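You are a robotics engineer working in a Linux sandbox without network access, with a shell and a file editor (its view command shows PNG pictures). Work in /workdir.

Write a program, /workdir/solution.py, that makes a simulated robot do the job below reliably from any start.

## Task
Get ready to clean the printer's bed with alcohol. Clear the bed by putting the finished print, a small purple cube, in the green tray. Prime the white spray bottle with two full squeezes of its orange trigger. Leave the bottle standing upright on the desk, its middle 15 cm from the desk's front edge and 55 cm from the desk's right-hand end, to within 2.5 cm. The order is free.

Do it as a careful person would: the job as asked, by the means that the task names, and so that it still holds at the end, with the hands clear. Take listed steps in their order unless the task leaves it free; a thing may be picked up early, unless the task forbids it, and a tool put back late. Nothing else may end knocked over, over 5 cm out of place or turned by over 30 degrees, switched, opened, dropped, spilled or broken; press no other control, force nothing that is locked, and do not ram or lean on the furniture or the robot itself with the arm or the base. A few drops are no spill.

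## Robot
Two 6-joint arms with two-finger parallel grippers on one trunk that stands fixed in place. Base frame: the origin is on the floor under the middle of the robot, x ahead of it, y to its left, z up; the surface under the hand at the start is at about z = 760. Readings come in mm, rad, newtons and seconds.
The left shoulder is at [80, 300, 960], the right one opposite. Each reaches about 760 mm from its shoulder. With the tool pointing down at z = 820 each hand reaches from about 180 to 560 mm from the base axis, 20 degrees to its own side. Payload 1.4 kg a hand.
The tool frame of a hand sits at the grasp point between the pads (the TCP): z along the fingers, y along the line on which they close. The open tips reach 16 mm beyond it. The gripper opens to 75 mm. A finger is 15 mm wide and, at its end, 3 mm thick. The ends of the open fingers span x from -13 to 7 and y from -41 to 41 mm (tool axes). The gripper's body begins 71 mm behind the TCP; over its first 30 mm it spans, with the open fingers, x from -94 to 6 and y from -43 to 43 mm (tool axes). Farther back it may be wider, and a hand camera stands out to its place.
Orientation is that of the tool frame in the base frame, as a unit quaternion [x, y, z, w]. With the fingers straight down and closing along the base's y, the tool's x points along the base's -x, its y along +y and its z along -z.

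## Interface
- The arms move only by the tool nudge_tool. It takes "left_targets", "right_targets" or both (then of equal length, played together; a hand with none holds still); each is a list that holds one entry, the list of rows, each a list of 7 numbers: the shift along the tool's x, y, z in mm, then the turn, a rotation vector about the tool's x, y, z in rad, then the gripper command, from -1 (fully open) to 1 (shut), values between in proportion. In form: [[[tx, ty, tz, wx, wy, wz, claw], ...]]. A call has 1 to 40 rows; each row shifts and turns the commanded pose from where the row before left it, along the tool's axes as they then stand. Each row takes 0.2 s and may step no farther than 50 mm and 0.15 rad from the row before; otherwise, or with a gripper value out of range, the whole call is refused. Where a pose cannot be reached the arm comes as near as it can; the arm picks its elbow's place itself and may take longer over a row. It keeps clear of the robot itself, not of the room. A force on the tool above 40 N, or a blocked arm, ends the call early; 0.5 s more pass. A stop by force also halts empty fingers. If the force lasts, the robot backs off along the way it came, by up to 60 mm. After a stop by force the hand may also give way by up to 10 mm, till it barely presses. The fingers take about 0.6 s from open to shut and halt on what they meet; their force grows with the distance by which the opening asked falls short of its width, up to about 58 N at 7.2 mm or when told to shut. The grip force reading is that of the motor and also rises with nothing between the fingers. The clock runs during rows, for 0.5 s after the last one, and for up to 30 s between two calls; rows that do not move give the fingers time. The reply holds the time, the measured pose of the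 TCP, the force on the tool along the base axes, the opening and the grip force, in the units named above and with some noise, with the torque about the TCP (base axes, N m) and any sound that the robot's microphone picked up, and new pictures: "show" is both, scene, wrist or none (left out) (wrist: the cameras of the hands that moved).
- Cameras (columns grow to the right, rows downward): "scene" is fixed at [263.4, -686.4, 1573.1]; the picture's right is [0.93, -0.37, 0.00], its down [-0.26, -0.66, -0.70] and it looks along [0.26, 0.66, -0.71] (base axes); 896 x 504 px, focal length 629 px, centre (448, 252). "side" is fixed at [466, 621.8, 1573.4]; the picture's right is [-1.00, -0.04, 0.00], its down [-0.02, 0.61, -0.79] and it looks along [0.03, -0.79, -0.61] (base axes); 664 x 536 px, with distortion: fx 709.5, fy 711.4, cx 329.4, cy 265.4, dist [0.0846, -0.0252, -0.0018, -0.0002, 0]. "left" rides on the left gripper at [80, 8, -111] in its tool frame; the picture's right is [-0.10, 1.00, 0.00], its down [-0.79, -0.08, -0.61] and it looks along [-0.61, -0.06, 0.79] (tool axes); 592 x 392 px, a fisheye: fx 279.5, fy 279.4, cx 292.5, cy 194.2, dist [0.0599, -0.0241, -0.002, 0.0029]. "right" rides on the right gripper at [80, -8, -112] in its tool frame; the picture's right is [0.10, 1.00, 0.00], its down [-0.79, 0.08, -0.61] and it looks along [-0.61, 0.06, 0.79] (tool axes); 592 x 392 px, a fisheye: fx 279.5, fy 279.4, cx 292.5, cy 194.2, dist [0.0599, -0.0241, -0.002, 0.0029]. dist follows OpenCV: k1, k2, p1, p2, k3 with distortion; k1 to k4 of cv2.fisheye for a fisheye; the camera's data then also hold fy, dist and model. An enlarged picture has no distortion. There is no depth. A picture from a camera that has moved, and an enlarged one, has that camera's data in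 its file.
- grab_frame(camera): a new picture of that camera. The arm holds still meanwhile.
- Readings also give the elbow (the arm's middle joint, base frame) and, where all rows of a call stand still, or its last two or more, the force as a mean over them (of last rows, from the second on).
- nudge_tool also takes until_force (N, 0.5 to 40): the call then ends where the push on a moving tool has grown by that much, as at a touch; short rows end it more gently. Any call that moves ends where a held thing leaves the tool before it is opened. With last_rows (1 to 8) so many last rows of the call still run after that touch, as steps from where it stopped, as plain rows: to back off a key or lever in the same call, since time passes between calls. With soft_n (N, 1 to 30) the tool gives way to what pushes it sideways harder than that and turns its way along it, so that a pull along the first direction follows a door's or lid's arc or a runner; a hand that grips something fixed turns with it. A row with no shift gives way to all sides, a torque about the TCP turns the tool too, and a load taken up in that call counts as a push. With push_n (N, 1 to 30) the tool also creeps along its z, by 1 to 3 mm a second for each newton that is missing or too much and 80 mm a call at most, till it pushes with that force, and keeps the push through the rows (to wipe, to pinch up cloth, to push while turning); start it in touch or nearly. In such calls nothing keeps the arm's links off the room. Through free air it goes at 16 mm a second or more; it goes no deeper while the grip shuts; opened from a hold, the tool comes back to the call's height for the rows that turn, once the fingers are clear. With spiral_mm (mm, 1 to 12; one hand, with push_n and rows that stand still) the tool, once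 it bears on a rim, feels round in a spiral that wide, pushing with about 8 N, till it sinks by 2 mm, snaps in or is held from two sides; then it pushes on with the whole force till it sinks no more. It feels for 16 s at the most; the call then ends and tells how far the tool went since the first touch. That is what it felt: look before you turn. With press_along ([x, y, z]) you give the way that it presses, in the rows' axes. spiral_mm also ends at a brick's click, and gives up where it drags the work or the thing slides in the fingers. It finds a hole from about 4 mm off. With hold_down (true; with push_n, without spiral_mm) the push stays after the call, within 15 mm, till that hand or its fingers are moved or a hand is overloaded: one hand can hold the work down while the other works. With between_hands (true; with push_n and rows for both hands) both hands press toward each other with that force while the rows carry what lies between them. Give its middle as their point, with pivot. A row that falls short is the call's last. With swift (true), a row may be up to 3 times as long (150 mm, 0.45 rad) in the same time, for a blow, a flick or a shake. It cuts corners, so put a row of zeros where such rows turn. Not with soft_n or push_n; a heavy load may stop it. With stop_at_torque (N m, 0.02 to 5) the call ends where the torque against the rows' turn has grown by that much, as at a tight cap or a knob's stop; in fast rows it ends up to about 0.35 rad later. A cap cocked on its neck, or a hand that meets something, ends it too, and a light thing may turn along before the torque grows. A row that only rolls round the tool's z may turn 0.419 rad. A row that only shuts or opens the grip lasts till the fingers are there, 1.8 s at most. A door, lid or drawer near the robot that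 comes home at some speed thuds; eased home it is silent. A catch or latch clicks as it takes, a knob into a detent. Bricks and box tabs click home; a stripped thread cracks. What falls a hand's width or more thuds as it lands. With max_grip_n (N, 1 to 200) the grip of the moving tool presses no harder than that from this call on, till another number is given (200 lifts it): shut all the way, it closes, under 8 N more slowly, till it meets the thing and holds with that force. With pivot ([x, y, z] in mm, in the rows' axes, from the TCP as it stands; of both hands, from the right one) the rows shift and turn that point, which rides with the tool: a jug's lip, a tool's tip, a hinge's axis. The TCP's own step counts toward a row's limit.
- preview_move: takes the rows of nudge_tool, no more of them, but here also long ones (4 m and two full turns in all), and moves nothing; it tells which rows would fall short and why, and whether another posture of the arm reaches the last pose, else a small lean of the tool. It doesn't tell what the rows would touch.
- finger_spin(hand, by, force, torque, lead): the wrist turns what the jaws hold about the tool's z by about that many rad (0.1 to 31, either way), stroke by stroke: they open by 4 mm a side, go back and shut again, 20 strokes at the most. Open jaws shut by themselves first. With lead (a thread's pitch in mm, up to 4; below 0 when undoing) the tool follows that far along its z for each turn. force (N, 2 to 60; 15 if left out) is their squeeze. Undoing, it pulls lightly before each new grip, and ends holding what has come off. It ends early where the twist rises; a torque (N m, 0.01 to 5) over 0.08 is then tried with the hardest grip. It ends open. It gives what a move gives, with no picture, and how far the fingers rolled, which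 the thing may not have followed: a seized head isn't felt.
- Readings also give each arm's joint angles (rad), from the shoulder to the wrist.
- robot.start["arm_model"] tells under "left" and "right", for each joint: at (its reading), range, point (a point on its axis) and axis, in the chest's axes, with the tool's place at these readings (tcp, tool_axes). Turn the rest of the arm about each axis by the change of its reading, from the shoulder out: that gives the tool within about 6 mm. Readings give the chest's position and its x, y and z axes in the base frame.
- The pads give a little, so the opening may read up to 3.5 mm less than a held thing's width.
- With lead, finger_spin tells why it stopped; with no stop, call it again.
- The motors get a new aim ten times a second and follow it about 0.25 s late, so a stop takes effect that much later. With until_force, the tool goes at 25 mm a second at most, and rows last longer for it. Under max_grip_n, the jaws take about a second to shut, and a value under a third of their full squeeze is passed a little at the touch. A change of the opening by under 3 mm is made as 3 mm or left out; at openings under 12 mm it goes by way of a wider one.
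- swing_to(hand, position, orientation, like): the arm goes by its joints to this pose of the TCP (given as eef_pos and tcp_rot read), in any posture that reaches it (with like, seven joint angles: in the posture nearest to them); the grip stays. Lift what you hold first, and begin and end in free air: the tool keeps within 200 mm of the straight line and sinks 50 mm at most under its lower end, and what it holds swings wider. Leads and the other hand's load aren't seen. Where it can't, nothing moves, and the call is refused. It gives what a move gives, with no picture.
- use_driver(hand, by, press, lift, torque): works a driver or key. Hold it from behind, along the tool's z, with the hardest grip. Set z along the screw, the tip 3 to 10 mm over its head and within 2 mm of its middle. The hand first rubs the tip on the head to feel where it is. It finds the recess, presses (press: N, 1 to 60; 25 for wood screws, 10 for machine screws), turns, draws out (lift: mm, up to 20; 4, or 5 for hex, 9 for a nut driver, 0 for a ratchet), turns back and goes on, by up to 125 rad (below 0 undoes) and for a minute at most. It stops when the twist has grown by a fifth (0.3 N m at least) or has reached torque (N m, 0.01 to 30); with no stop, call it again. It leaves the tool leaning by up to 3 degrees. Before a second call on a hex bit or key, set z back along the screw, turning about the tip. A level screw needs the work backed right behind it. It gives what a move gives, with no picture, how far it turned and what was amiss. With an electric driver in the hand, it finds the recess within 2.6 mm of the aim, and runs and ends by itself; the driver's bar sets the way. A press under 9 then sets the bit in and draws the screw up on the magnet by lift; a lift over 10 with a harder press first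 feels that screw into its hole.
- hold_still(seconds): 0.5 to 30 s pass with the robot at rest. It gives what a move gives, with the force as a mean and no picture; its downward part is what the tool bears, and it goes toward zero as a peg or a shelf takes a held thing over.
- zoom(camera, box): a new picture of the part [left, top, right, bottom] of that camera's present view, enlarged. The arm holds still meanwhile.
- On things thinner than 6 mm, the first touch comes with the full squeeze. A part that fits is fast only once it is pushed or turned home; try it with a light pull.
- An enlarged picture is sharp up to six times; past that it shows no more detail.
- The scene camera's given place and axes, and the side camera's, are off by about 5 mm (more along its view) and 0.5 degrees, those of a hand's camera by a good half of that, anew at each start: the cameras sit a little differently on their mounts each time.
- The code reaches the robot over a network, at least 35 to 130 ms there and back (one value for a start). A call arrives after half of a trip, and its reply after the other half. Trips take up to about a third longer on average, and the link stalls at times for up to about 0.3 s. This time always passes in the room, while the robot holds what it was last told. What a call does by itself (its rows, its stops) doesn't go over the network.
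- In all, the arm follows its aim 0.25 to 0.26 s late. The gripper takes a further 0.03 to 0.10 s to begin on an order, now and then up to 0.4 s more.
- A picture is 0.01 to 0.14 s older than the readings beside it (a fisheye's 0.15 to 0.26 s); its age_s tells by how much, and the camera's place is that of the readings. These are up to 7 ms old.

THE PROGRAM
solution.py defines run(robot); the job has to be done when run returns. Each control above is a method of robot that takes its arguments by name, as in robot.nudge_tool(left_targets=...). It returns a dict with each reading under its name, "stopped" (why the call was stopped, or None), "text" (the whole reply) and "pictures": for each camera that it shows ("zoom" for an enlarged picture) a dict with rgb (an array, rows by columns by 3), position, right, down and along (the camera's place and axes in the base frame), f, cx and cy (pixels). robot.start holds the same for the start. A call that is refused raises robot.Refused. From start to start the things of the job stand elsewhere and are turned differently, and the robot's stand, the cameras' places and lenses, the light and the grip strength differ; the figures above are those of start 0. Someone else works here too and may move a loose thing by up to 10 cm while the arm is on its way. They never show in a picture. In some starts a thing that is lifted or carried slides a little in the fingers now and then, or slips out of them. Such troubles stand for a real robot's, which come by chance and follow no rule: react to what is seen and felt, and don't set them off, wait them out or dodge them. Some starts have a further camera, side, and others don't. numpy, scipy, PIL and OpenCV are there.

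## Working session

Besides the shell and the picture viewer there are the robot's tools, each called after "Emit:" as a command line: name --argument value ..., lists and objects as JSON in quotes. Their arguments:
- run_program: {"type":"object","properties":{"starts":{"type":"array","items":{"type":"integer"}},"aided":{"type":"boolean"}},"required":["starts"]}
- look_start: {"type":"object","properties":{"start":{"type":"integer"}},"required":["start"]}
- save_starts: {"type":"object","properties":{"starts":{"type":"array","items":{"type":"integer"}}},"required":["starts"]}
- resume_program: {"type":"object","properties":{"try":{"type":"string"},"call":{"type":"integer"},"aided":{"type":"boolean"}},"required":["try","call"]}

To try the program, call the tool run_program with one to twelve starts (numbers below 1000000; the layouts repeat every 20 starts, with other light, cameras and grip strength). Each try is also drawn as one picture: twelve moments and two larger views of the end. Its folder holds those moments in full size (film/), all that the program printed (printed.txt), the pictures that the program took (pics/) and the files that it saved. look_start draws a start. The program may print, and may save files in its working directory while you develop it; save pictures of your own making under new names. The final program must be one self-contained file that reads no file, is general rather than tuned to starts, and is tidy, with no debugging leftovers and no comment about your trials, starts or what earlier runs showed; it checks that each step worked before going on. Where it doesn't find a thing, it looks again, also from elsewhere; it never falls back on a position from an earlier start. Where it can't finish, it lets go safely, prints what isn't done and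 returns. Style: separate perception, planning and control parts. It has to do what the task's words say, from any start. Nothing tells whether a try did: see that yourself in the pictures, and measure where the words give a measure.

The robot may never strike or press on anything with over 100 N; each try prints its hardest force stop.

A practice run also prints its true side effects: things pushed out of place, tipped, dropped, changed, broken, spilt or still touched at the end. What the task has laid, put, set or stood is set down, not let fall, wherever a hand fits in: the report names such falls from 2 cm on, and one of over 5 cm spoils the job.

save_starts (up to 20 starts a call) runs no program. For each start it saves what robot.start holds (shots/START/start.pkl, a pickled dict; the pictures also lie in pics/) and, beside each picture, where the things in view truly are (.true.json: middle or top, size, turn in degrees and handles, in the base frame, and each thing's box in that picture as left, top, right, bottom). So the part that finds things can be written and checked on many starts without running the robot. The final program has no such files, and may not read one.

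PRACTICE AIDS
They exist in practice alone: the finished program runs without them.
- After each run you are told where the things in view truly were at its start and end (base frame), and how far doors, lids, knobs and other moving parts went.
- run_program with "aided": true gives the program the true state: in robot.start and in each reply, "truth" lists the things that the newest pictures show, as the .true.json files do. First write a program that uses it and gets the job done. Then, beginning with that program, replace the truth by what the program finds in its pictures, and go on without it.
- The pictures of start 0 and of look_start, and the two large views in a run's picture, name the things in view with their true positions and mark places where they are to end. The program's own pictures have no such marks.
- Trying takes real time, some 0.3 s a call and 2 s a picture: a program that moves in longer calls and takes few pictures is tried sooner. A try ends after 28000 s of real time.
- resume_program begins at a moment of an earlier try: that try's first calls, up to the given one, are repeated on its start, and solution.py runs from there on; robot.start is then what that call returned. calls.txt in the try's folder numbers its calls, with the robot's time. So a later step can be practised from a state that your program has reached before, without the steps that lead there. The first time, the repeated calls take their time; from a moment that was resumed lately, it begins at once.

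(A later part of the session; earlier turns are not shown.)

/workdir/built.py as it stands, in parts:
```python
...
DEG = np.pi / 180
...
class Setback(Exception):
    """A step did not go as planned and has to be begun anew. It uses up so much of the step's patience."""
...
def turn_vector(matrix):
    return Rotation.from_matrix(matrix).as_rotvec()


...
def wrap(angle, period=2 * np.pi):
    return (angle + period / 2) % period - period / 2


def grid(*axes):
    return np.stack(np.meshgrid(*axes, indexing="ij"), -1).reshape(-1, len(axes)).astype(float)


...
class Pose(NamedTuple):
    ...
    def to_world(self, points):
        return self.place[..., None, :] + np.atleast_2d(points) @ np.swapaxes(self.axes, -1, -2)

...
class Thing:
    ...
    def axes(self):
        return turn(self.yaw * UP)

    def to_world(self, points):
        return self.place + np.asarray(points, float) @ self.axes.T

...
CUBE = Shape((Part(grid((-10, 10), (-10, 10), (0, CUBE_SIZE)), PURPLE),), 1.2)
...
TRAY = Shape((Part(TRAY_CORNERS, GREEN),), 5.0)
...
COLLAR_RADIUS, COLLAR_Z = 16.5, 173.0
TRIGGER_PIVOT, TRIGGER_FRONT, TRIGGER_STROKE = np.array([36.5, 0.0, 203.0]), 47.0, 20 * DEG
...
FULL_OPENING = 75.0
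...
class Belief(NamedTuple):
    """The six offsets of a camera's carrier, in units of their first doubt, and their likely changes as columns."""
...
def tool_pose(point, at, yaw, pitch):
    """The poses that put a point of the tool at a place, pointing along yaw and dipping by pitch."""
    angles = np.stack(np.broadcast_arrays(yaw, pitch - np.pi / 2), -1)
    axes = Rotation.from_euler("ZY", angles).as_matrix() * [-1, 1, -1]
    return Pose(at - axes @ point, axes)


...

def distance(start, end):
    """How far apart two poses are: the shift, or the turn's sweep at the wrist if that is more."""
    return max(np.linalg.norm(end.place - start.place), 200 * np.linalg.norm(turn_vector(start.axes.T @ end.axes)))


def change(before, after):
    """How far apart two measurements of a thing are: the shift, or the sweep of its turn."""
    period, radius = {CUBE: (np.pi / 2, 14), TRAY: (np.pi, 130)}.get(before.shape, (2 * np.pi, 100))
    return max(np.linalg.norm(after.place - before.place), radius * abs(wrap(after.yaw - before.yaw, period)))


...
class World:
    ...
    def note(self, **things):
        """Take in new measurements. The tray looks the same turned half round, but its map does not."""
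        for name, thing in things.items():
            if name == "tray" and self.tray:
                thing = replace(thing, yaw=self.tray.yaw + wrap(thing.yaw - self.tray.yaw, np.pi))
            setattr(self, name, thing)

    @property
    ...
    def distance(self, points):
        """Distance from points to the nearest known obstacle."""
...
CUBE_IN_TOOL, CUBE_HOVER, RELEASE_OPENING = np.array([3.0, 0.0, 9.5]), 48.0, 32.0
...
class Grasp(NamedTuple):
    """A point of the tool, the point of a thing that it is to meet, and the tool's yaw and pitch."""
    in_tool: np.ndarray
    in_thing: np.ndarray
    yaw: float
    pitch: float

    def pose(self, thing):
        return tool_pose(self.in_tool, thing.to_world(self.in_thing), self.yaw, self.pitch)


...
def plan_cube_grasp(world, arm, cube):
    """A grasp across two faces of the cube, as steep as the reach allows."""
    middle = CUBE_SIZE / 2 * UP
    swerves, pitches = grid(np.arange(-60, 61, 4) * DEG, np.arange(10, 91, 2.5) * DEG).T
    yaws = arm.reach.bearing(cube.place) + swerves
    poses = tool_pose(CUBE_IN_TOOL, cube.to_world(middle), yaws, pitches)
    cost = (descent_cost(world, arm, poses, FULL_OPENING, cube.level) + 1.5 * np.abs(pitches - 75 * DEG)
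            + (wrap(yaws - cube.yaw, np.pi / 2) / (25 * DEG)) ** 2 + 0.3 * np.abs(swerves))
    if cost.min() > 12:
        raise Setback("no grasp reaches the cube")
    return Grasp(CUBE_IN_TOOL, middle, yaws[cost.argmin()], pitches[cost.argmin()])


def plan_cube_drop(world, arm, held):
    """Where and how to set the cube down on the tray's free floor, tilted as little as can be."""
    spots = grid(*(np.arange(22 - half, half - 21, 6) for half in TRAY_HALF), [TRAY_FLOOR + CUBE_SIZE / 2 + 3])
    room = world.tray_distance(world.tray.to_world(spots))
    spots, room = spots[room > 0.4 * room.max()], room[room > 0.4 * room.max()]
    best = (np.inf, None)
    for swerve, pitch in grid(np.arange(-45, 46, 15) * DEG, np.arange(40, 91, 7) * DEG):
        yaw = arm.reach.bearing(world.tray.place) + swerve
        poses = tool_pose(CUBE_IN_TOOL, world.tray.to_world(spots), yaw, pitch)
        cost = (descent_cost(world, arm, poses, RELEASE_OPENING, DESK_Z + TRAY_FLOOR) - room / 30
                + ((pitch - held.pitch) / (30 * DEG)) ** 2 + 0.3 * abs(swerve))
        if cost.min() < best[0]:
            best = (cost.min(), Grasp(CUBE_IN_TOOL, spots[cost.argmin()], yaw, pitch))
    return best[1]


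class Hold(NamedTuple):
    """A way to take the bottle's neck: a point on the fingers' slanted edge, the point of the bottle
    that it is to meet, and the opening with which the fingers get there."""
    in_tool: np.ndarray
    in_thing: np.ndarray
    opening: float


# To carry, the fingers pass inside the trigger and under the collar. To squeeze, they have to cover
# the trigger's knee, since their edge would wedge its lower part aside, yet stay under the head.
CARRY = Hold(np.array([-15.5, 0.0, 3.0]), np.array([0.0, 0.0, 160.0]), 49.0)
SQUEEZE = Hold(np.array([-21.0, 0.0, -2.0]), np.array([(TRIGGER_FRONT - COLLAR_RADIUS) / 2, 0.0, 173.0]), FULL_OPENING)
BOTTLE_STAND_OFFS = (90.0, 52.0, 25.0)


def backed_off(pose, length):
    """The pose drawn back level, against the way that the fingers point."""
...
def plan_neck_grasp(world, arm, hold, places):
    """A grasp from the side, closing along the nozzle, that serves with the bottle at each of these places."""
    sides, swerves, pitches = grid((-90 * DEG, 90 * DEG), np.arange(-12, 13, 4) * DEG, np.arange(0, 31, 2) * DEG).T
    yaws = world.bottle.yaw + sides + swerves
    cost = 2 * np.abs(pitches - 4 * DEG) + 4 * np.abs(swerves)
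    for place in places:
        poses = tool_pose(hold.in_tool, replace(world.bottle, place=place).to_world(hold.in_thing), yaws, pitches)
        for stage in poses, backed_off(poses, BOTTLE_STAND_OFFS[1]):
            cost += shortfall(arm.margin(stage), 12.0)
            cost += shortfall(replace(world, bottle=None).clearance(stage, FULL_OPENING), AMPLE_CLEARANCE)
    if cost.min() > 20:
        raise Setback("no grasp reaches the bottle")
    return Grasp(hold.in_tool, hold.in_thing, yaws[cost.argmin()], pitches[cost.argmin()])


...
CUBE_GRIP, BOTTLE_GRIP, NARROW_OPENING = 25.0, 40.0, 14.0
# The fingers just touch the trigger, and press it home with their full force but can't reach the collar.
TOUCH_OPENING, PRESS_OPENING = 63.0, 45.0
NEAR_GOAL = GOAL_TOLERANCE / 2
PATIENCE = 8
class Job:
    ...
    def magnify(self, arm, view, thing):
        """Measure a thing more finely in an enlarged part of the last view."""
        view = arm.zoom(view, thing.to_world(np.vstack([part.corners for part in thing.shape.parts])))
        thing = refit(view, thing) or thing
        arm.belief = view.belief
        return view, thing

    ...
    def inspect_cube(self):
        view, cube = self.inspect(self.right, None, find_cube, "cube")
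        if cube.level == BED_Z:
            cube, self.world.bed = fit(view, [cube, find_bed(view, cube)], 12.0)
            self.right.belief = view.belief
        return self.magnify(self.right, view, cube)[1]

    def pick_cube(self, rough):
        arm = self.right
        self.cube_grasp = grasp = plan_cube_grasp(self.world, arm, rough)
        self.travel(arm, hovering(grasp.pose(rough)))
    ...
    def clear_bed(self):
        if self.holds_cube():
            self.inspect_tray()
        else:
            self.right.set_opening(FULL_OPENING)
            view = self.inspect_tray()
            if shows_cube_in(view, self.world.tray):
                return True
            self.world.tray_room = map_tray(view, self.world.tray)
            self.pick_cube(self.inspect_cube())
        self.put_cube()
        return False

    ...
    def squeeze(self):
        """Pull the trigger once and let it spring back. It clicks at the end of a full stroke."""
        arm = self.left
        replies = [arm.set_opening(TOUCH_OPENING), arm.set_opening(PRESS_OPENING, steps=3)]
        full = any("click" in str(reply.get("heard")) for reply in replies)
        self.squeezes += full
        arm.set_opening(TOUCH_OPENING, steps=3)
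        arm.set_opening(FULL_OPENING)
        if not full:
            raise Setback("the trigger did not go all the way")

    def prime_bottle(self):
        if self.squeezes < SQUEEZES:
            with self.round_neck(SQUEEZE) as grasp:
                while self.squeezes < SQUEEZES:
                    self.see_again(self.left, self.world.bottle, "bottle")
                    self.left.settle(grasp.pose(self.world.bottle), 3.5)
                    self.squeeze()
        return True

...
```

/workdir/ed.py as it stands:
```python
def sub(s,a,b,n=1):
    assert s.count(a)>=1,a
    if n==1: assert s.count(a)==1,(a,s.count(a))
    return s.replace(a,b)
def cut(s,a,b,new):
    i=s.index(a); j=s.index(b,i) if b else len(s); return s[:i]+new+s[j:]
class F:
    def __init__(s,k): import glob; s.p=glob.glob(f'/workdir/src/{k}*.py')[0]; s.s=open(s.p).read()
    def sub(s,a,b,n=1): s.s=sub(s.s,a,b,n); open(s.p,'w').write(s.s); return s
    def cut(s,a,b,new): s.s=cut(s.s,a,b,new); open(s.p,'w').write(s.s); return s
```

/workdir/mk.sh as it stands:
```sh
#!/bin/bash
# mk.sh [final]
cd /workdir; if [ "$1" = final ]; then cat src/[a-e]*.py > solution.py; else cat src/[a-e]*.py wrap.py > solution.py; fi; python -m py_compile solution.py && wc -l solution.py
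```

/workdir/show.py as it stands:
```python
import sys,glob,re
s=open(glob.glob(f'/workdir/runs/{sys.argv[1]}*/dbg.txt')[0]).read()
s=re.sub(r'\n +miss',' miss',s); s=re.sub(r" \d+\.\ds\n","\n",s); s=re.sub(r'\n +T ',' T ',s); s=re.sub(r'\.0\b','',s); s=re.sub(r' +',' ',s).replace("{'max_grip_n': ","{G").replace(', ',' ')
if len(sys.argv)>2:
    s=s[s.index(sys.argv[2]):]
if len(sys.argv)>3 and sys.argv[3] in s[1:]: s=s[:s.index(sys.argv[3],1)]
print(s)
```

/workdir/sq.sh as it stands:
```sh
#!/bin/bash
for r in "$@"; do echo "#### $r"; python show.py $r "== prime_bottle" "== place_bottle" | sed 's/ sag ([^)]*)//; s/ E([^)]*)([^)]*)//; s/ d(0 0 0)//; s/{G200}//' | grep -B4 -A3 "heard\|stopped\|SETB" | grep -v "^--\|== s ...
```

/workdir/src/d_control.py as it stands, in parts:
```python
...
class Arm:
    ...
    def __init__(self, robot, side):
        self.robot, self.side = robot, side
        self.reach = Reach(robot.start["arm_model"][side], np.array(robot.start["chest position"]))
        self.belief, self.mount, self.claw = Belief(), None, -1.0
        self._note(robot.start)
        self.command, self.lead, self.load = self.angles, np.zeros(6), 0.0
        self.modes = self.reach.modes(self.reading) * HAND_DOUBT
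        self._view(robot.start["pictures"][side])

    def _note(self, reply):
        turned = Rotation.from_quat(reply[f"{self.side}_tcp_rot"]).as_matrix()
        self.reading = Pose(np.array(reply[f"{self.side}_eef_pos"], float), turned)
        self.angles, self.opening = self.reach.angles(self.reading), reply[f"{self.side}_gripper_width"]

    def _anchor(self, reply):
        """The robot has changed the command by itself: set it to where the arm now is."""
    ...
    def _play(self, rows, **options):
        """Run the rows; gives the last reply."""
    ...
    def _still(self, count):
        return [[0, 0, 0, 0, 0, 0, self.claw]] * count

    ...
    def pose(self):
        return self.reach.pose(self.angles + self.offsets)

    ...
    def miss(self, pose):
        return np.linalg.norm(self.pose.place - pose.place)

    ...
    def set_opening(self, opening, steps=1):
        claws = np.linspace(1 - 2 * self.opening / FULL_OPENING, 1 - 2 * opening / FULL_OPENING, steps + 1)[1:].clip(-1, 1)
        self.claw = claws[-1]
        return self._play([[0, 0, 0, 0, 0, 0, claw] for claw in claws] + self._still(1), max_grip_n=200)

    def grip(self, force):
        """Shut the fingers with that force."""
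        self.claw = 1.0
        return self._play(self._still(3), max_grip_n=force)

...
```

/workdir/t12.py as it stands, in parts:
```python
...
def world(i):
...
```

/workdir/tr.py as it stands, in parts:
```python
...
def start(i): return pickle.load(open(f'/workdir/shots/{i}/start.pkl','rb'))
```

```bash
cd /workdir && rm -rf src_old4 && cp -r src src_old4 && cat > e1.py <<'EOF'
from ed import *
c=F('c')
c.sub('''def distance(start, end):
    """How far apart two poses are: the shift, or the turn's sweep at the wrist if that is more."""
    return max(np.linalg.norm(end.place - start.place), 200 * np.linalg.norm(turn_vector(start.axes.T @ end.axes)))
''','''def distance(start, end, radius=200.0):
    """How far apart two poses are: the shift, or the turn's sweep at that radius if it is more."""
    return max(np.linalg.norm(end.place - start.place), radius * np.linalg.norm(turn_vector(start.axes.T @ end.axes)))


def turn_from(before, after):
    """The least turn between two measurements of a thing. The cube and the tray look the same from several sides."""
    return wrap(after.yaw - before.yaw, {CUBE: np.pi / 2, TRAY: np.pi}.get(before.shape, 2 * np.pi))
''')
c.sub('''    period, radius = {CUBE: (np.pi / 2, 14), TRAY: (np.pi, 130)}.get(before.shape, (2 * np.pi, 100))
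    return max(np.linalg.norm(after.place - before.place), radius * abs(wrap(after.yaw - before.yaw, period)))
''','''    radius = {CUBE: 50, TRAY: 130}.get(before.shape, 100)
    return max(np.linalg.norm(after.place - before.place), radius * abs(turn_from(before, after)))
''')
c.sub('''        """Take in new measurements. The tray looks the same turned half round, but its map does not."""
        for name, thing in things.items():
            if name == "tray" and self.tray:
                thing = replace(thing, yaw=self.tray.yaw + wrap(thing.yaw - self.tray.yaw, np.pi))
            setattr(self, name, thing)
''','''        """Take in new measurements, with their frames turned least, since maps and grasps ride on these."""
        for name, thing in things.items():
            known = getattr(self, name)
            setattr(self, name, replace(thing, yaw=known.yaw + turn_from(known, thing)) if known else thing)
''')
c.sub('''    """A point of the tool, the point of a thing that it is to meet, and the tool's yaw and pitch."""''',
'''    """A point of the tool, the point of a thing that it is to meet, the tool's yaw from the thing's, and its pitch."""''')
c.sub('thing.to_world(self.in_thing), self.yaw, self.pitch)','thing.to_world(self.in_thing), thing.yaw + self.yaw, self.pitch)')
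c.sub('return Grasp(CUBE_IN_TOOL, middle, yaws[cost.argmin()], pitches','return Grasp(CUBE_IN_TOOL, middle, yaws[cost.argmin()] - cube.yaw, pitches')
c.sub('Grasp(CUBE_IN_TOOL, spots[cost.argmin()], yaw, pitch))','Grasp(CUBE_IN_TOOL, spots[cost.argmin()], yaw - world.tray.yaw, pitch))')
c.cut('class Hold(NamedTuple):','BOTTLE_STAND_OFFS = ','''class Hold(NamedTuple):
    """A way to take the bottle's neck: a point on the fingers' slanted edge, the point of the bottle that it
    is to meet, the opening with which the fingers get there, and the turns from square, the best one first."""
    in_tool: np.ndarray
    in_thing: np.ndarray
    opening: float
    swerves: np.ndarray


# To carry, the fingers pass inside the trigger and under the collar. To squeeze, they have to cover
# the trigger's knee, since their edge would wedge its lower part aside, yet stay under the head;
# the finger on the trigger's side reaches a little deeper, so that the bottle can't turn out of them.
CARRY = Hold(np.array([-15.5, 0.0, 3.0]), np.array([0.0, 0.0, 160.0]), 49.0, np.array([0, -4, 4, -8, 8, -12, 12]) * DEG)
SQUEEZE = Hold(np.array([-21.0, 0.0, -2.0]), np.array([(TRIGGER_FRONT - COLLAR_RADIUS) / 2, 0.0, 173.5]), FULL_OPENING,
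               np.array([3, 1, 6, 9]) * DEG)
''')
c.sub('''    sides, swerves, pitches = grid((-90 * DEG, 90 * DEG), np.arange(-12, 13, 4) * DEG, np.arange(0, 31, 2) * DEG).T
    yaws = world.bottle.yaw + sides + swerves
    cost = 2 * np.abs(pitches - 4 * DEG) + 4 * np.abs(swerves)
    for place in places:
        poses = tool_pose(hold.in_tool, replace(world.bottle, place=place).to_world(hold.in_thing), yaws, pitches)
''','''    sides, swerves, pitches = grid((-1, 1), hold.swerves, np.arange(0, 31, 2) * DEG).T
    grasps = Grasp(hold.in_tool, hold.in_thing, sides * (90 * DEG + swerves), pitches)
    cost = 2 * np.abs(pitches - 4 * DEG) + 4 * np.abs(swerves - hold.swerves[0])
    for place in places:
        poses = grasps.pose(replace(world.bottle, place=place))
''')
c.sub('''    return Grasp(hold.in_tool, hold.in_thing, yaws[cost.argmin()], pitches[cost.argmin()])''','''    return grasps._replace(yaw=grasps.yaw[cost.argmin()], pitch=pitches[cost.argmin()])''')
d=F('d')
d.sub('self.belief, self.mount, self.claw = Belief(), None, -1.0','self.belief, self.mount, self.claw, self.clicks = Belief(), None, -1.0, 0')
d.sub('''reply[f"{self.side}_gripper_width"]
''','''reply[f"{self.side}_gripper_width"]
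        self.clicks += "click" in str(reply.get("heard"))
''')
d.sub('return np.linalg.norm(self.pose.place - pose.place)','return distance(self.pose, pose, 100.0)')
d.sub('        return self._play([[0, 0, 0, 0, 0, 0, claw] for claw in claws]','        self._play([[0, 0, 0, 0, 0, 0, claw] for claw in claws]')
d.sub('        return self._play(self._still(3), max_grip_n=force)','        self._play(self._still(3), max_grip_n=force)')
e=F('e')
e.sub('''# The fingers just touch the trigger, and press it home with their full force but can't reach the collar.
TOUCH_OPENING, PRESS_OPENING = 63.0, 45.0
''','''# The fingers just touch the trigger, then press it home with half and with full force. That leaves
# them wider apart than the last figure, unless the trigger is sliding off them.
TOUCH_OPENING, PRESS_OPENINGS, SLIDING_OPENING = 63.0, (48.5, 45.0), 50.5
''')
e.cut('''        arm = self.left
        replies = [''','    def prime_bottle','''        arm, clicks = self.left, self.left.clicks
        try:
            arm.set_opening(TOUCH_OPENING)
            for opening in PRESS_OPENINGS:
                if arm.opening > SLIDING_OPENING:
                    arm.set_opening(opening, steps=1 + int((arm.opening - opening) / 7))
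        finally:
            self.squeezes += arm.clicks > clicks
        arm.set_opening(TOUCH_OPENING, steps=3)
        arm.set_opening(FULL_OPENING)
        if arm.clicks == clicks:
            raise Setback("the trigger did not go all the way")

''')
e.sub('''        return self.magnify(self.right, view, cube)[1]

    def pick_cube(self, rough):
        arm = self.right
''','''        self.world.note(cube=self.magnify(self.right, view, cube)[1])

    def pick_cube(self):
        arm, rough = self.right, self.world.cube
''')
e.sub('''            self.pick_cube(self.inspect_cube())
''','''            self.inspect_cube()
            self.pick_cube()
''')
EOF
python e1.py && grep -n "def set_opening" -A6 src/d_control.py && ./mk.sh
```

```text
151:    def set_opening(self, opening, steps=1):
152-        claws = np.linspace(1 - 2 * self.opening / FULL_OPENING, 1 - 2 * opening / FULL_OPENING, steps + 1)[1:].clip(-1, 1)
153-        self.claw = claws[-1]
154-        self._play([[0, 0, 0, 0, 0, 0, claw] for claw in claws] + self._still(1), max_grip_n=200)
155-
156-    def grip(self, force):
157-        """Shut the fingers with that force."""
1671 solution.py
```

```bash
cd /workdir && cat > e2.py <<'EOF'
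from ed import *
e=F('e')
e.sub('TOUCH_OPENING, PRESS_OPENINGS, SLIDING_OPENING = 63.0, (48.5, 45.0), 50.5','TOUCH_OPENING, PRESS_OPENING, HOME_OPENING, SLIDING_OPENING = 63.0, 48.5, 45.0, 50.5')
e.sub('''            for opening in PRESS_OPENINGS:
                if arm.opening > SLIDING_OPENING:
                    arm.set_opening(opening, steps=1 + int((arm.opening - opening) / 7))
''','''            arm.set_opening(PRESS_OPENING, steps=3)
            if arm.opening > SLIDING_OPENING:
                arm.set_opening(HOME_OPENING)
''')
EOF
python e2.py && ./mk.sh
```

```text
1671 solution.py
```

Emit:
run_program --starts '[7,2,18,19,0,12]' --aided true

```text
start 7: the program ran to its end; ended at 168 s after 103 calls; force stops 0; side effects: none; picture: runs/018_start7/film.png
truly, at the start (base frame, mm): test cube middle [621.0, -213.0, 918.0], turned 126.0 degrees; finished parts tray middle [520.0, -205.0, 775.0], turned -22.0 degrees; alcohol spray trigger middle [486.0, 56.0, 940.0], turned to -0.0 degrees (shut 0.0, open 20.0); alcohol spray middle [486.0, 87.0, 872.0], turned 90.0 degrees; oak desk middle [746.0, 345.0, 380.0], turned -90.0 degrees; printed bracket middle [447.0, -230.0, 782.0], turned -22.0 degrees; printed bracket middle [510.0, -252.0, 782.0], turned -10.0 degrees; test cube middle [458.0, -177.0, 774.0], turned -22.0 degrees; test cube middle [489.0, -197.0, 774.0], turned -5.0 degrees; printed gear middle [472.0, -129.0, 767.0], turned -22.0 degrees; printed gear middle [515.0, -143.0, 767.0], turned -2.0 degrees; front right levelling wheel middle [630.0, -335.0, 875.0], turned to -0.0 degrees (shut -1080.0, open 1080.0); printed gear middle [590.0, -183.0, 767.0], turned 18.0 degrees; front left levelling wheel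 middle [630.0, -163.0, 875.0], turned to -0.0 degrees (shut -1080.0, open 1080.0); printed bracket middle [645.0, 240.0, 778.0], turned -66.0 degrees; test cube middle [660.0, 358.0, 770.0], turned -39.0 degrees
truly, at the end (base frame, mm): test cube middle [537.0, -197.0, 774.0], turned 85.0 degrees; finished parts tray middle [520.0, -205.0, 775.0], turned -22.0 degrees; alcohol spray trigger middle [464.0, -23.0, 940.0], turned to -0.0 degrees (shut 0.0, open 20.0); alcohol spray middle [472.0, 7.0, 872.0], turned 76.0 degrees; oak desk middle [746.0, 345.0, 380.0], turned -90.0 degrees; printed bracket middle [447.0, -230.0, 782.0], turned -22.0 degrees; test cube middle [458.0, -177.0, 774.0], turned -22.0 degrees; test cube middle [489.0, -197.0, 774.0], turned -5.0 degrees; printed gear middle [472.0, -129.0, 767.0], turned -22.0 degrees; printed bracket middle [510.0, -252.0, 782.0], turned -10.0 degrees; printed gear middle [515.0, -143.0, 767.0], turned -2.0 degrees; front left levelling wheel middle [630.0, -163.0, 875.0], turned to -0.0 degrees (shut -1080.0, open 1080.0); front right levelling wheel middle [630.0, -335.0, 875.0], turned to -0.0 degrees (shut -1080.0, open 1080.0); printed gear middle [590.0, -183.0, 767.0], turned 18.0 degrees; printed bracket middle [645.0, 240.0, 778.0], turned -66.0 degrees; build sheet middle [712.0, -249.0, 907.0], turned -90.0 degrees
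truly, parts that move: alcohol spray trigger turns from 0 (shut) to 20 (open) degrees: -0 at the start, -0 to 20 on the way, -0 at the end; front right levelling wheel turns from -1080 (shut) to 1080 (open) degrees: -0 at the start, -0 to -0 on the way, -0 at the end; front left levelling wheel turns from -1080 (shut) to 1080 (open) degrees: -0 at the start, -0 to -0 on the way, -0 at the end; print bed slides from -50 (shut) to 110 (open) mm: 110 at the start, 110 to 110 on the way, 110 at the end; printer start button slides from 0 (shut) to 2 (open) mm: -0 at the start, -0 to -0 on the way, -0 at the end; menu knob turns from 0 (shut) to 280 (open) degrees: 0 at the start, 0 to 0 on the way, 0 at the end; light bar switch turns from -13 (shut) to 13 (open) degrees: 13 at the start, 13 to 13 on the way, 13 at the end
Setback: the bottle has slipped in the fingers.
The job is done.

start 2: the program ran to its end; ended at 181 s after 114 calls; force stops 0; side effects: none; picture: runs/018_start2/film.png
truly, at the start (base frame, mm): test cube middle [665.0, -107.0, 918.0], turned 127.0 degrees; finished parts tray middle [543.0, -275.0, 775.0], turned 83.0 degrees; alcohol spray trigger middle [599.0, 227.0, 940.0], turned to -0.0 degrees (shut 0.0, open 20.0); alcohol spray middle [599.0, 258.0, 872.0], turned 90.0 degrees; oak desk middle [796.0, 395.0, 380.0], turned -90.0 degrees; printed gear middle [484.0, -296.0, 767.0], turned 103.0 degrees; printed gear middle [483.0, -341.0, 767.0], turned 83.0 degrees; test cube middle [532.0, -342.0, 774.0], turned 83.0 degrees; printed gear middle [503.0, -213.0, 767.0], turned 123.0 degrees; test cube middle [543.0, -307.0, 774.0], turned 100.0 degrees; printed bracket middle [587.0, -339.0, 782.0],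 turned 83.0 degrees; printed bracket middle [591.0, -273.0, 782.0], turned 95.0 degrees; front right levelling wheel middle [680.0, -285.0, 875.0], turned to -0.0 degrees (shut -1080.0, open 1080.0); printed bracket middle [695.0, 290.0, 778.0], turned -66.0 degrees; front left levelling wheel middle [680.0, -113.0, 875.0], turned to -0.0 degrees (shut -1080.0, open 1080.0); test cube middle [710.0, 408.0, 770.0], turned -39.0 degrees
truly, at the end (base frame, mm): test cube middle [561.0, -218.0, 774.0], turned 93.0 degrees; finished parts tray middle [543.0, -275.0, 775.0], turned 83.0 degrees; alcohol spray trigger middle [529.0, 3.0, 940.0], turned to -0.0 degrees (shut 0.0, open 20.0); alcohol spray middle [532.0, 34.0, 872.0], turned 85.0 degrees; oak desk middle [796.0, 395.0, 380.0], turned -90.0 degrees; printed gear middle [503.0, -213.0, 767.0], turned 123.0 degrees; printed gear middle [484.0, -296.0, 767.0], turned 103.0 degrees; printed gear middle [483.0, -341.0, 767.0], turned 83.0 degrees; test cube middle [543.0, -307.0, 774.0], turned 100.0 degrees; test cube middle [532.0, -342.0, 774.0], turned 83.0 degrees; printed bracket middle [591.0, -273.0, 782.0], turned 95.0 degrees; front left levelling wheel middle [680.0, -113.0, 875.0], turned to 0.0 degrees (shut -1080.0, open 1080.0); front right levelling wheel middle [680.0, -285.0, 875.0], turned to 0.0 degrees (shut -1080.0, open 1080.0); printed bracket middle [587.0, -339.0, 782.0], turned 83.0 degrees; build sheet middle [762.0, -199.0, 907.0], turned -90.0 degrees; print bed middle [765.0, -199.0, 896.0], slid to 110.0 (shut -50.0, open 110.0)
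truly, parts that move: alcohol spray trigger turns from 0 (shut) to 20 (open) degrees: -0 at the start, -0 to 20 on the way, -0 at the end; front right levelling wheel turns from -1080 (shut) to 1080 (open) degrees: -0 at the start, -0 to -0 on the way, 0 at the end; front left levelling wheel turns from -1080 (shut) to 1080 (open) degrees: -0 at the start, -0 to -0 on the way, 0 at the end; print bed slides from -50 (shut) to 110 (open) mm: 110 at the start, 110 to 110 on the way, 110 at the end; printer start button slides from 0 (shut) to 2 (open) mm: -0 at the start, -0 to -0 on the way, -0 at the end; menu knob turns from 0 (shut) to 280 (open) degrees: 0 at the start, 0 to 0 on the way, 0 at the end; left hot end fan turns from 0 (shut) to 360 (open) degrees: 0 at the start, 0 to 0 on the way, 0 at the end; rear left levelling wheel turns from -1080 (shut) to 1080 (open) degrees: -0 at the start, -0 to -0 on the way, 0 at the end
The job is done.

start 18: the program ran to its end; ended at 171 s after 104 calls; force stops 0; side effects: none; picture: runs/018_start18/film.png
truly, at the start (base frame, mm): test cube middle [735.0, -140.0, 918.0], turned 36.0 degrees; finished parts tray middle [503.0, -146.0, 775.0], turned 178.0 degrees; alcohol spray trigger middle [474.0, 73.0, 940.0], turned to -0.0 degrees (shut 0.0, open 20.0); alcohol spray middle [474.0, 104.0, 872.0], turned 90.0 degrees; oak desk middle [796.0, 395.0, 380.0], turned -90.0 degrees; printed gear middle [444.0, -191.0, 767.0], turned -142.0 degrees; printed gear middle [529.0, -203.0, 767.0], turned -162.0 degrees; printed gear middle [574.0, -201.0, 767.0], turned 178.0 degrees; test cube middle [535.0, -143.0, 774.0], turned -165.0 degrees; test cube middle [571.0, -151.0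, 774.0], turned 178.0 degrees; printed bracket middle [497.0, -99.0, 782.0], turned -170.0 degrees; front right levelling wheel middle [680.0, -285.0, 875.0], turned to -0.0 degrees (shut -1080.0, open 1080.0); printed bracket middle [563.0, -97.0, 782.0], turned 178.0 degrees; printed bracket middle [695.0, 290.0, 778.0], turned -66.0 degrees; front left levelling wheel middle [680.0, -113.0, 875.0], turned to -0.0 degrees (shut -1080.0, open 1080.0); test cube middle [710.0, 408.0, 770.0], turned -39.0 degrees
truly, at the end (base frame, mm): test cube middle [444.0, -114.0, 774.0], turned 6.0 degrees; finished parts tray middle [503.0, -146.0, 775.0], turned 178.0 degrees; alcohol spray trigger middle [527.0, 8.0, 940.0], turned to -0.0 degrees (shut 0.0, open 20.0); alcohol spray middle [528.0, 39.0, 872.0], turned 88.0 degrees; oak desk middle [796.0, 395.0, 380.0], turned -90.0 degrees; printed gear middle [444.0, -191.0, 767.0], turned -142.0 degrees; printed bracket middle [497.0, -99.0, 782.0], turned -170.0 degrees; test cube middle [535.0, -143.0, 774.0], turned -165.0 degrees; printed gear middle [529.0, -203.0, 767.0], turned -162.0 degrees; test cube middle [571.0, -151.0, 774.0], turned 178.0 degrees; printed gear middle [574.0, -201.0, 767.0], turned 178.0 degrees; printed bracket middle [563.0, -97.0, 782.0], turned 178.0 degrees; front left levelling wheel middle [680.0, -113.0, 875.0], turned to 0.0 degrees (shut -1080.0, open 1080.0); front right levelling wheel middle [680.0, -285.0, 875.0], turned to 0.0 degrees (shut -1080.0, open 1080.0); build sheet middle [762.0, -199.0, 907.0], turned -90.0 degrees; print bed middle [765.0, -199.0, 896.0], slid to 110.0 (shut -50.0, open 110.0)
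truly, parts that move: alcohol spray trigger turns from 0 (shut) to 20 (open) degrees: -0 at the start, -0 to 20 on the way, -0 at the end; front right levelling wheel turns from -1080 (shut) to 1080 (open) degrees: -0 at the start, -0 to -0 on the way, 0 at the end; front left levelling wheel turns from -1080 (shut) to 1080 (open) degrees: -0 at the start, -0 to -0 on the way, 0 at the end; print bed slides from -50 (shut) to 110 (open) mm: 110 at the start, 110 to 110 on the way, 110 at the end; printer start button slides from 0 (shut) to 2 (open) mm: -0 at the start, -0 to -0 on the way, -0 at the end; menu knob turns from 0 (shut) to 280 (open) degrees: 0 at the start, 0 to 0 on the way, 0 at the end; rear left levelling wheel turns from -1080 (shut) to 1080 (open) degrees: -0 at the start, -0 to -0 on the way, 0 at the end; light bar switch turns from -13 (shut) to 13 (open) degrees: 13 at the start, 13 to 13 on the way, 13 at the end
The job is done.

start 19: the program ran to its end; ended at 173 s after 104 calls; force stops 0; side effects: none; picture: runs/018_start19/film.png
truly, at the start (base frame, mm): test cube middle [620.0, -144.0, 918.0], turned -62.0 degrees; finished parts tray middle [509.0, -179.0, 775.0], turned 117.0 degrees; alcohol spray trigger middle [631.0, 95.0, 940.0], turned to -0.0 degrees (shut 0.0, open 20.0); alcohol spray middle [631.0, 126.0, 872.0], turned 90.0 degrees; oak desk middle [746.0, 395.0, 380.0], turned -90.0 degrees; printed gear middle [472.0, -229.0, 767.0], turned 137.0 degrees; printed gear middle [496.0, -268.0, 767.0], turned 117.0 degrees; test cube middle [537.0, -241.0, 774.0], turned 117.0 degrees; test cube middle [527.0, -206.0, 774.0], turned 134.0 degrees; printed gear middle [441.0, -149.0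, 767.0], turned 157.0 degrees; front right levelling wheel middle [630.0, -285.0, 875.0], turned to -0.0 degrees (shut -1080.0, open 1080.0); printed bracket middle [581.0, -208.0, 782.0], turned 117.0 degrees; printed bracket middle [547.0, -151.0, 782.0], turned 129.0 degrees; printed bracket middle [645.0, 290.0, 778.0], turned -66.0 degrees; front left levelling wheel middle [630.0, -113.0, 875.0], turned to -0.0 degrees (shut -1080.0, open 1080.0); test cube middle [660.0, 408.0, 770.0], turned -39.0 degrees
truly, at the end (base frame, mm): test cube middle [494.0, -119.0, 774.0], turned -61.0 degrees; finished parts tray middle [509.0, -179.0, 775.0], turned 117.0 degrees; alcohol spray trigger middle [474.0, 5.0, 940.0], turned to -0.0 degrees (shut 0.0, open 20.0); alcohol spray middle [475.0, 36.0, 872.0], turned 87.0 degrees; oak desk middle [746.0, 395.0, 380.0], turned -90.0 degrees; printed gear middle [441.0, -149.0, 767.0], turned 157.0 degrees; printed gear middle [472.0, -229.0, 767.0], turned 137.0 degrees; printed gear middle [496.0, -268.0, 767.0], turned 117.0 degrees; test cube middle [527.0, -206.0, 774.0], turned 134.0 degrees; test cube middle [537.0, -241.0, 774.0], turned 117.0 degrees; printed bracket middle [547.0, -151.0, 782.0], turned 129.0 degrees; front left levelling wheel middle [630.0, -113.0, 875.0], turned to -0.0 degrees (shut -1080.0, open 1080.0); printed bracket middle [581.0, -208.0, 782.0], turned 117.0 degrees; printed bracket middle [645.0, 290.0, 778.0], turned -66.0 degrees; build sheet middle [711.0, -199.0, 907.0], turned -90.0 degrees; print bed middle [715.0, -199.0, 896.0], slid to 110.0 (shut -50.0, open 110.0)
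truly, parts that move: alcohol spray trigger turns from 0 (shut) to 20 (open) degrees: -0 at the start, -0 to 20 on the way, -0 at the end; front right levelling wheel turns from -1080 (shut) to 1080 (open) degrees: -0 at the start, -0 to -0 on the way, -0 at the end; front left levelling wheel turns from -1080 (shut) to 1080 (open) degrees: -0 at the start, -0 to -0 on the way, -0 at the end; print bed slides from -50 (shut) to 110 (open) mm: 110 at the start, 110 to 110 on the way, 110 at the end; printer start button slides from 0 (shut) to 2 (open) mm: -0 at the start, -0 to -0 on the way, -0 at the end; menu knob turns from 0 (shut) to 280 (open) degrees: 0 at the start, 0 to 0 on the way, 0 at the end; rear left levelling wheel turns from -1080 (shut) to 1080 (open) degrees: -0 at the start, -0 to -0 on the way, -0 at the end; left hot end fan turns from 0 (shut) to 360 (open) degrees: 0 at the start, 0 to 0 on the way, 0 at the end
Setback: the left arm was stopped in row 2 (left hand): the held thing left the tool; the commanded pose is now the measured one.
The job is done.

start 0: the program ran to its end; ended at 492 s after 285 calls; force stops 0; side effects: none; picture: runs/018_start0/film.png
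truly, at the start (base frame, mm): test cube middle [661.0, -180.0, 918.0], turned 6.0 degrees; finished parts tray middle [531.0, -306.0, 775.0], turned -169.0 degrees; alcohol spray trigger middle [682.0, 42.0, 940.0], turned to -0.0 degrees (shut 0.0, open 20.0); alcohol spray middle [682.0, 73.0, 872.0], turned 90.0 degrees; oak desk middle [796.0, 395.0, 380.0], turned -90.0 degrees; printed gear middle [484.0, -363.0, 767.0], turned -129.0 degrees; printed bracket middle [514.0, -261.0, 782.0], turned -157.0 degrees; test cube middle [562.0, -296.0, 774.0], turned -152.0 degrees; printed gear middle [569.0, -356.0, 767.0], turned -149.0 degrees; printed bracket middle [579.0, -245.0, 782.0], turned -169.0 degrees; test cube middle [598.0, -296.0, 774.0], turned -169.0 degrees; printed gear middle [612.0, -344.0, 767.0], turned -169.0 degrees; front right levelling wheel middle [680.0, -285.0, 875.0], turned to -0.0 degrees (shut -1080.0, open 1080.0); printed bracket middle [695.0, 290.0, 778.0], turned -66.0 degrees; front left levelling wheel middle [680.0, -113.0, 875.0], turned to -0.0 degrees (shut -1080.0, open 1080.0); test cube middle [710.0, 408.0, 770.0], turned -39.0 degrees
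truly, at the end (base frame, mm): test cube middle [467.0, -291.0, 774.0], turned 14.0 degrees; finished parts tray middle [531.0, -306.0, 775.0], turned -169.0 degrees; alcohol spray trigger middle [646.0, 42.0, 940.0], turned to -0.0 degrees (shut 0.0, open 20.0); alcohol spray middle [651.0, 72.0, 872.0], turned 81.0 degrees; oak desk middle [796.0, 395.0, 380.0], turned -90.0 degrees; printed bracket middle [514.0, -261.0, 782.0], turned -157.0 degrees; printed gear middle [484.0, -363.0, 767.0], turned -129.0 degrees; test cube middle [562.0, -296.0, 774.0], turned -152.0 degrees; printed bracket middle [579.0, -245.0, 782.0], turned -169.0 degrees; test cube middle [598.0, -296.0, 774.0], turned -169.0 degrees; front left levelling wheel middle [680.0, -113.0, 875.0], turned to -0.0 degrees (shut -1080.0, open 1080.0); printed gear middle [569.0, -356.0, 767.0], turned -149.0 degrees; front right levelling wheel middle [680.0, -285.0, 875.0], turned to -0.0 degrees (shut -1080.0, open 1080.0); printed gear middle [612.0, -344.0, 767.0], turned -169.0 degrees; build sheet middle [762.0, -199.0, 907.0], turned -90.0 degrees; print bed middle [765.0, -199.0, 896.0], slid to 110.0 (shut -50.0, open 110.0)
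truly, parts that move: alcohol spray trigger turns from 0 (shut) to 20 (open) degrees: -0 at the start, -0 to 20 on the way, -0 at the end; front right levelling wheel turns from -1080 (shut) to 1080 (open) degrees: -0 at the start, -0 to -0 on the way, -0 at the end; front left levelling wheel turns from -1080 (shut) to 1080 (open) degrees: -0 at the start, -0 to -0 on the way, -0 at the end; print bed slides from -50 (shut) to 110 (open) mm: 110 at the start, 110 to 110 on the way, 110 at the end; printer start button slides from 0 (shut) to 2 (open) mm: -0 at the start, -0 to -0 on the way, -0 at the end; menu knob turns from 0 (shut) to 280 (open) degrees: 0 at the start, 0 to 0 on the way, 0 at the end; rear left levelling wheel turns from -1080 (shut) to 1080 (open) degrees: -0 at the start, -0 to -0 on the way, -0 at the end; left hot end fan turns from 0 (shut) to 360 (open) degrees: 0 at the start, 0 to 0 on the way, 0 at the end
Setback: the left arm was stopped in row 2 (left hand): the arm was blocked; the commanded pose is now the measured one.
Setback: the left arm was stopped in row 2 (left hand): the arm was blocked; the commanded pose is now the measured one.
Setback: the left arm was stopped in row 2 (left hand): the arm was blocked; the commanded pose is now the measured one.
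Setback: the left arm was stopped in row 2 (left hand): the arm was blocked; the commanded pose is now the measured one.
Setback: the left arm was stopped in row 2 (left hand): the arm was blocked; the commanded pose is now the measured one.
Setback: the left arm was stopped in row 2 (left hand): the arm was blocked; the commanded pose is now the measured one.
Setback: the left arm was stopped in row 2 (left hand): the arm was blocked; the commanded pose is now the measured one.
Setback: the left arm was stopped in row 2 (left hand): the arm was blocked; the commanded pose is now the measured one.
Not done: the bottle does not stand in its place.

start 12: the program ran to its end; ended at 189 s after 120 calls; force stops 0; side effects: none; picture: runs/018_start12/film.png
truly, at the start (base frame, mm): test cube middle [664.0, -132.0, 918.0], turned -163.0 degrees; finished parts tray middle [557.0, -312.0, 775.0], turned -76.0 degrees; alcohol spray trigger middle [628.0, 90.0, 940.0], turned to -0.0 degrees (shut 0.0, open 20.0); alcohol spray middle [628.0, 121.0, 872.0], turned 90.0 degrees; oak desk middle [796.0, 395.0, 380.0], turned -90.0 degrees; printed bracket middle [493.0, -268.0, 782.0], turned -76.0 degrees; printed bracket middle [513.0, -331.0, 782.0], turned -64.0 degrees; test cube middle [545.0, -282.0, 774.0], turned -59.0 degrees; test cube middle [543.0, -245.0, 774.0], turned -76.0 degrees; printed gear middle [589.0, -228.0, 767.0], turned -76.0 degrees; printed gear middle [604.0, -271.0, 767.0], turned -56.0 degrees; printed gear middle [617.0, -356.0, 767.0], turned -36.0 degrees; front right levelling wheel middle [680.0, -285.0, 875.0], turned to -0.0 degrees (shut -1080.0, open 1080.0); printed bracket middle [695.0, 290.0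, 778.0], turned -66.0 degrees; front left levelling wheel middle [680.0, -113.0, 875.0], turned to -0.0 degrees (shut -1080.0, open 1080.0); test cube middle [710.0, 408.0, 770.0], turned -39.0 degrees
truly, at the end (base frame, mm): test cube middle [551.0, -370.0, 774.0], turned 135.0 degrees; finished parts tray middle [557.0, -312.0, 775.0], turned -76.0 degrees; alcohol spray trigger middle [525.0, 6.0, 940.0], turned to -0.0 degrees (shut 0.0, open 20.0); alcohol spray middle [526.0, 37.0, 872.0], turned 88.0 degrees; oak desk middle [796.0, 395.0, 380.0], turned -90.0 degrees; printed bracket middle [493.0, -268.0, 782.0], turned -76.0 degrees; test cube middle [543.0, -245.0, 774.0], turned -76.0 degrees; printed bracket middle [514.0, -331.0, 782.0], turned -64.0 degrees; test cube middle [545.0, -282.0, 774.0], turned -59.0 degrees; printed gear middle [589.0, -228.0, 767.0], turned -76.0 degrees; front left levelling wheel middle [680.0, -113.0, 875.0], turned to -0.0 degrees (shut -1080.0, open 1080.0); printed gear middle [605.0, -271.0, 767.0], turned -56.0 degrees; front right levelling wheel middle [680.0, -285.0, 875.0], turned to -0.0 degrees (shut -1080.0, open 1080.0); printed gear middle [617.0, -356.0, 767.0], turned -36.0 degrees; build sheet middle [762.0, -199.0, 907.0], turned -90.0 degrees; print bed middle [765.0, -199.0, 896.0], slid to 110.0 (shut -50.0, open 110.0)
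truly, parts that move: alcohol spray trigger turns from 0 (shut) to 20 (open) degrees: -0 at the start, -0 to 20 on the way, -0 at the end; front right levelling wheel turns from -1080 (shut) to 1080 (open) degrees: -0 at the start, -0 to -0 on the way, -0 at the end; front left levelling wheel turns from -1080 (shut) to 1080 (open) degrees: -0 at the start, -0 to -0 on the way, -0 at the end; print bed slides from -50 (shut) to 110 (open) mm: 110 at the start, 110 to 110 on the way, 110 at the end; printer start button slides from 0 (shut) to 2 (open) mm: -0 at the start, -0 to -0 on the way, -0 at the end; menu knob turns from 0 (shut) to 280 (open) degrees: 0 at the start, 0 to 0 on the way, 0 at the end; rear left levelling wheel turns from -1080 (shut) to 1080 (open) degrees: -0 at the start, -0 to -0 on the way, -0 at the end; light bar switch turns from -13 (shut) to 13 (open) degrees: 13 at the start, 13 to 13 on the way, 13 at the end
Setback: the cube has moved as the hand came near.
The job is done.
```

```bash
cd /workdir && python show.py 018_start0 "== carry_bottle" | sed 's/ E([^)]*)([^)]*)//' | head -50 | cut -c1-230
```

```text
== carry_bottle
 65 117.6 l n2 d(0 0 0) -> (327.1 269.1 1059.2) y3 p49 F(1 -2 0) w48.8 g0 {G200} 
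 [65] plan_path (531 133 1006) c124 m92
 66 121.1 l n14 d(180 -174 -41) -> (527.6 132.6 1012.2) y-16 p45 F(-5 2 -2) w48.8 g0 miss (-0.3 0.2 0) sag (-4 5 -12 10 3 5) 
 [67] find_bottle bottle(683 60 760) y261 m0.82 err(4 -13 -0) y-3
 [67] plan_neck_grasp (0 0 160) y90 p4
 [67] plan_path (590 74 905) c51 m68
 68 125.6 l n9 d(94 -59 -61) -> (586 73.8 914.3) y-7 p3 F(-4 2 2) w48.8 g0 miss (2.1 -0.1 -2.7) sag (-5 0 2 -11 5 3) 
 [69] find_bottle bottle(677 63 760) y261 m0.72 err(-2 -9 0) y-3
 [69] again bottle(677 63 760) y261 m0.71 err(-2 -9 0) y-3 axis(-36.4 2.7 83.6)
 70 129.1 l n3 d(31 0 -1) -> (617.1 71.1 919) y-8 p2 F(-4 2 3) w48.8 g0 miss (0.6 -1.7 2.6) sag (-1 -2 6 -3 -3 2) 
 [71] again bottle(678 67 760) y263 m0.80 err(-1 -6 -0) y-1 axis(-28.6 5.3 54.3)
 72 131.3 l n3 d(27 1 -3) -> (644.1 69.1 916.4) y-6 p3 F(-8 4 3) w48.8 g0.1 miss (-0.5 -1.2 -0.3) sag (1 -1 7 -5 -2 2) 
 [73] again bottle(677 68 760) y263 m0.74 err(-2 -4 -0) y-1 axis(-29.2 2.1 26.3)
 74 133.8 l n4 d(24 -3 -1) -> (669 68.3 916.7) y-6 p3 F(-5 1 2) w48.8 g0.1 miss (0.2 0.3 0.7) sag (1 -1 7 -4 -6 3) 
 75 135.6 l n3 d(0 0 0) -> (669.1 68.3 915.6) y-6 p3 F(-5 2 3) w31 g35.1 {G40} 
 76 136.6 l n2 d(6 -3 54) -> (669.1 68.9 919) y-6 p3 F(2 -2 -6) w31 g34.6 miss (0 0.6 -6.5) sag (0 -14 8 2 -7 4) L2.5
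 77 137.6 l n2 d(2 -0 9) -> (669.5 68.9 919.3) y-7 p3 F(0 0 -6) w31 g35 miss (0.4 0.6 -6.2) sag (-2 -12 8 -3 5 3) L3.2
 78 138.6 l n2 d(1 -3 9) -> (669.2 67.7 919.8) y-6 p3 F(2 -1 -7) w31 g34.7 miss (0.1 -0.6 -5.7) sag (0 -11 10 -6 0 2) L3.9
 79 139.6 l n2 d(-1 1 2) -> (668.9 67.2 919.7) y-6 p3 F(5 -2 -6) w31 g34.9 T bottle [678 64 872] 83 tilt 0 miss (-0.2 -1.1 -5.8) sag (2 -12 10 -4 -3 4) L4.6
 80 140.7 l n2 d(2 -1 9) -> (668.8 67.3 920.3) y-6 p3 F(5 -2 -7) w31 g35 T bottle [678 63 872] 83 tilt 0 miss (-0.3 -1 -5.2) sag (1 -10 9 -3 -2 2) L5.3
 81 141.7 l n2 d(2 -1 9) -> (669 68.8 922.6) y-6 p3 F(8 -3 -9) w31 g35 T bottle [678 64 874] 84 tilt 0 miss (-0 0.5 -2.9) sag (0 -6 7 -2 -7 4) L6
 82 143.2 l n2 d(1 -1 9) -> (665.2 70.4 916.5) y-6 p5 F(-1 1 -1) w30.7 g33.4 stopped in row 2 (left hand): the arm was blocked; the commanded pose is now the measured one T bottle [674 67 873] 84 tilt 2
 83 swing [665.2000000000705 70.39999999996665 916.4999999999926] [665.3 71.2 915.5]
 84 145 l n2 d(-2 2 -11) -> (663.9 72.5 914.3) y-6 p3 F(-0 -1 3) w30.6 g32.5 T bottle [673 67 873] 84 tilt 0 miss (-1.3 1.2 -1.2) sag (1 6 3 -19 -8 -2) 
 85 146 l n2 d(3 -2 6) -> (664 72 914.4) y-6 p3 F(-7 4 4) w30.6 g32.1 miss (-1.2 0.7 -1.1) sag (1 3 2 -9 -7 -6) 
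 86 147.1 l n2 d(-0 -0 -0) -> (663.9 72 914.5) y-6 p3 F(-3 2 2) w30.5 g32.3 miss (-1.3 0.7 -1) sag (1 3 2 -9 -7 -6) 
 87 148.1 l n2 d(-0 -0 -0) -> (663.9 72 914.5) y-6 p3 F(-4 2 1) w30.5 g32 miss (-1.3 0.7 -1) sag (1 3 2 -9 -7 -6) 
 88 149.1 l n2 d(-0 0 -0) -> (663.9 72 914.5) y-6 p3 F(-4 2 2) w30.5 g32.7 miss (-1.3 0.7 -1) sag (1 3 2 -9 -7 -6) 
 89 150.5 l n4 d(0 0 0) -> (664.5 70.8 915.7) y-7 p3 F(-2 1 1) w49.4 g0.1 {G200} T bottle [673 67 872] 84 tilt 0
 90 152.5 l n7 d(-65 8 11) -> (601.2 79.2 914.2) y-7 p3 F(4 -1 -2) w49.4 g0 miss (-1.3 -1 -0.6) sag (-2 2 -1 -13 3 2) 
!! SETBACK carry_bottle the left arm was stopped in row 2 (left hand): the arm was blocked; the commanded pose is now the measured one
!! SETBACK place_bottle the left arm was stopped in row 2 (left hand): the arm was blocked; the commanded pose is now the measured one
== place_bottle
== overview
 [90] plan_path (330 270 1060) c27 m73
 91 157.2 l n20 d(-194 170 246) -> (329.8 268.4 1061.5) y3 p48 F(-0 -1 -2) w49.4 g0.1 miss (1.9 -2.3 1.6) sag (10 8 -6 3 -6 9) 
 92 158.2 r n2 d(0 0 0) -> (342.6 -187.4 1018.8) y2 p71 F(1 -0 -0) w14.3 g0 {G200} 
 [93] find_tray tray(534 -303 760) y10 m0.99 err(3 3 0) y-1
 [93] find_desk desk(383 -506 760) y-0 m0.00 err(3 4 0) y-0
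 [93] fit tray(534 -302 760) y11 m0.99 err(3 4 -0) y-0 | desk(383 -505 760) y-0 m0.90 err(3 5 -0) y-0
 [93] find_desk desk(377 -500 760) y-0 m0.00 err(-3 10 0) y-0
 [93] fit tray(533 -302 760) y11 m0.99 err(2 4 -0) y-0 | desk(382 -506 760) y0 m0.90 err(2 4 -0) y0 | bottle(680 82 760) y264 m0.86 err(6 5 0) y-0
 GOAL miss seen (147.8 33.1) true (143.5 32)
== carry_bottle
 94 163.9 l n2 d(0 0 0) -> (329.9 269.5 1061.8) y3 p47 F(0 -1 -0) w49.4 g0.1 {G200} 
 [94] plan_path (525 136 1006) c124 m94
 95 167.4 l n14 d(170 -167 -54) -> (522.3 136.4 1007.3) y-16 p45 F(-4 3 -2) w49.4 g0 miss (0.5 0.2 -4.3) sag (5 -0 -6 3 -7 4) 
 [96] find_bottle bottle(675 62 760) y262 m0.86 err(1 -15 -0) y-2
 [96] plan_neck_grasp (0 0 160) y90 p4
```

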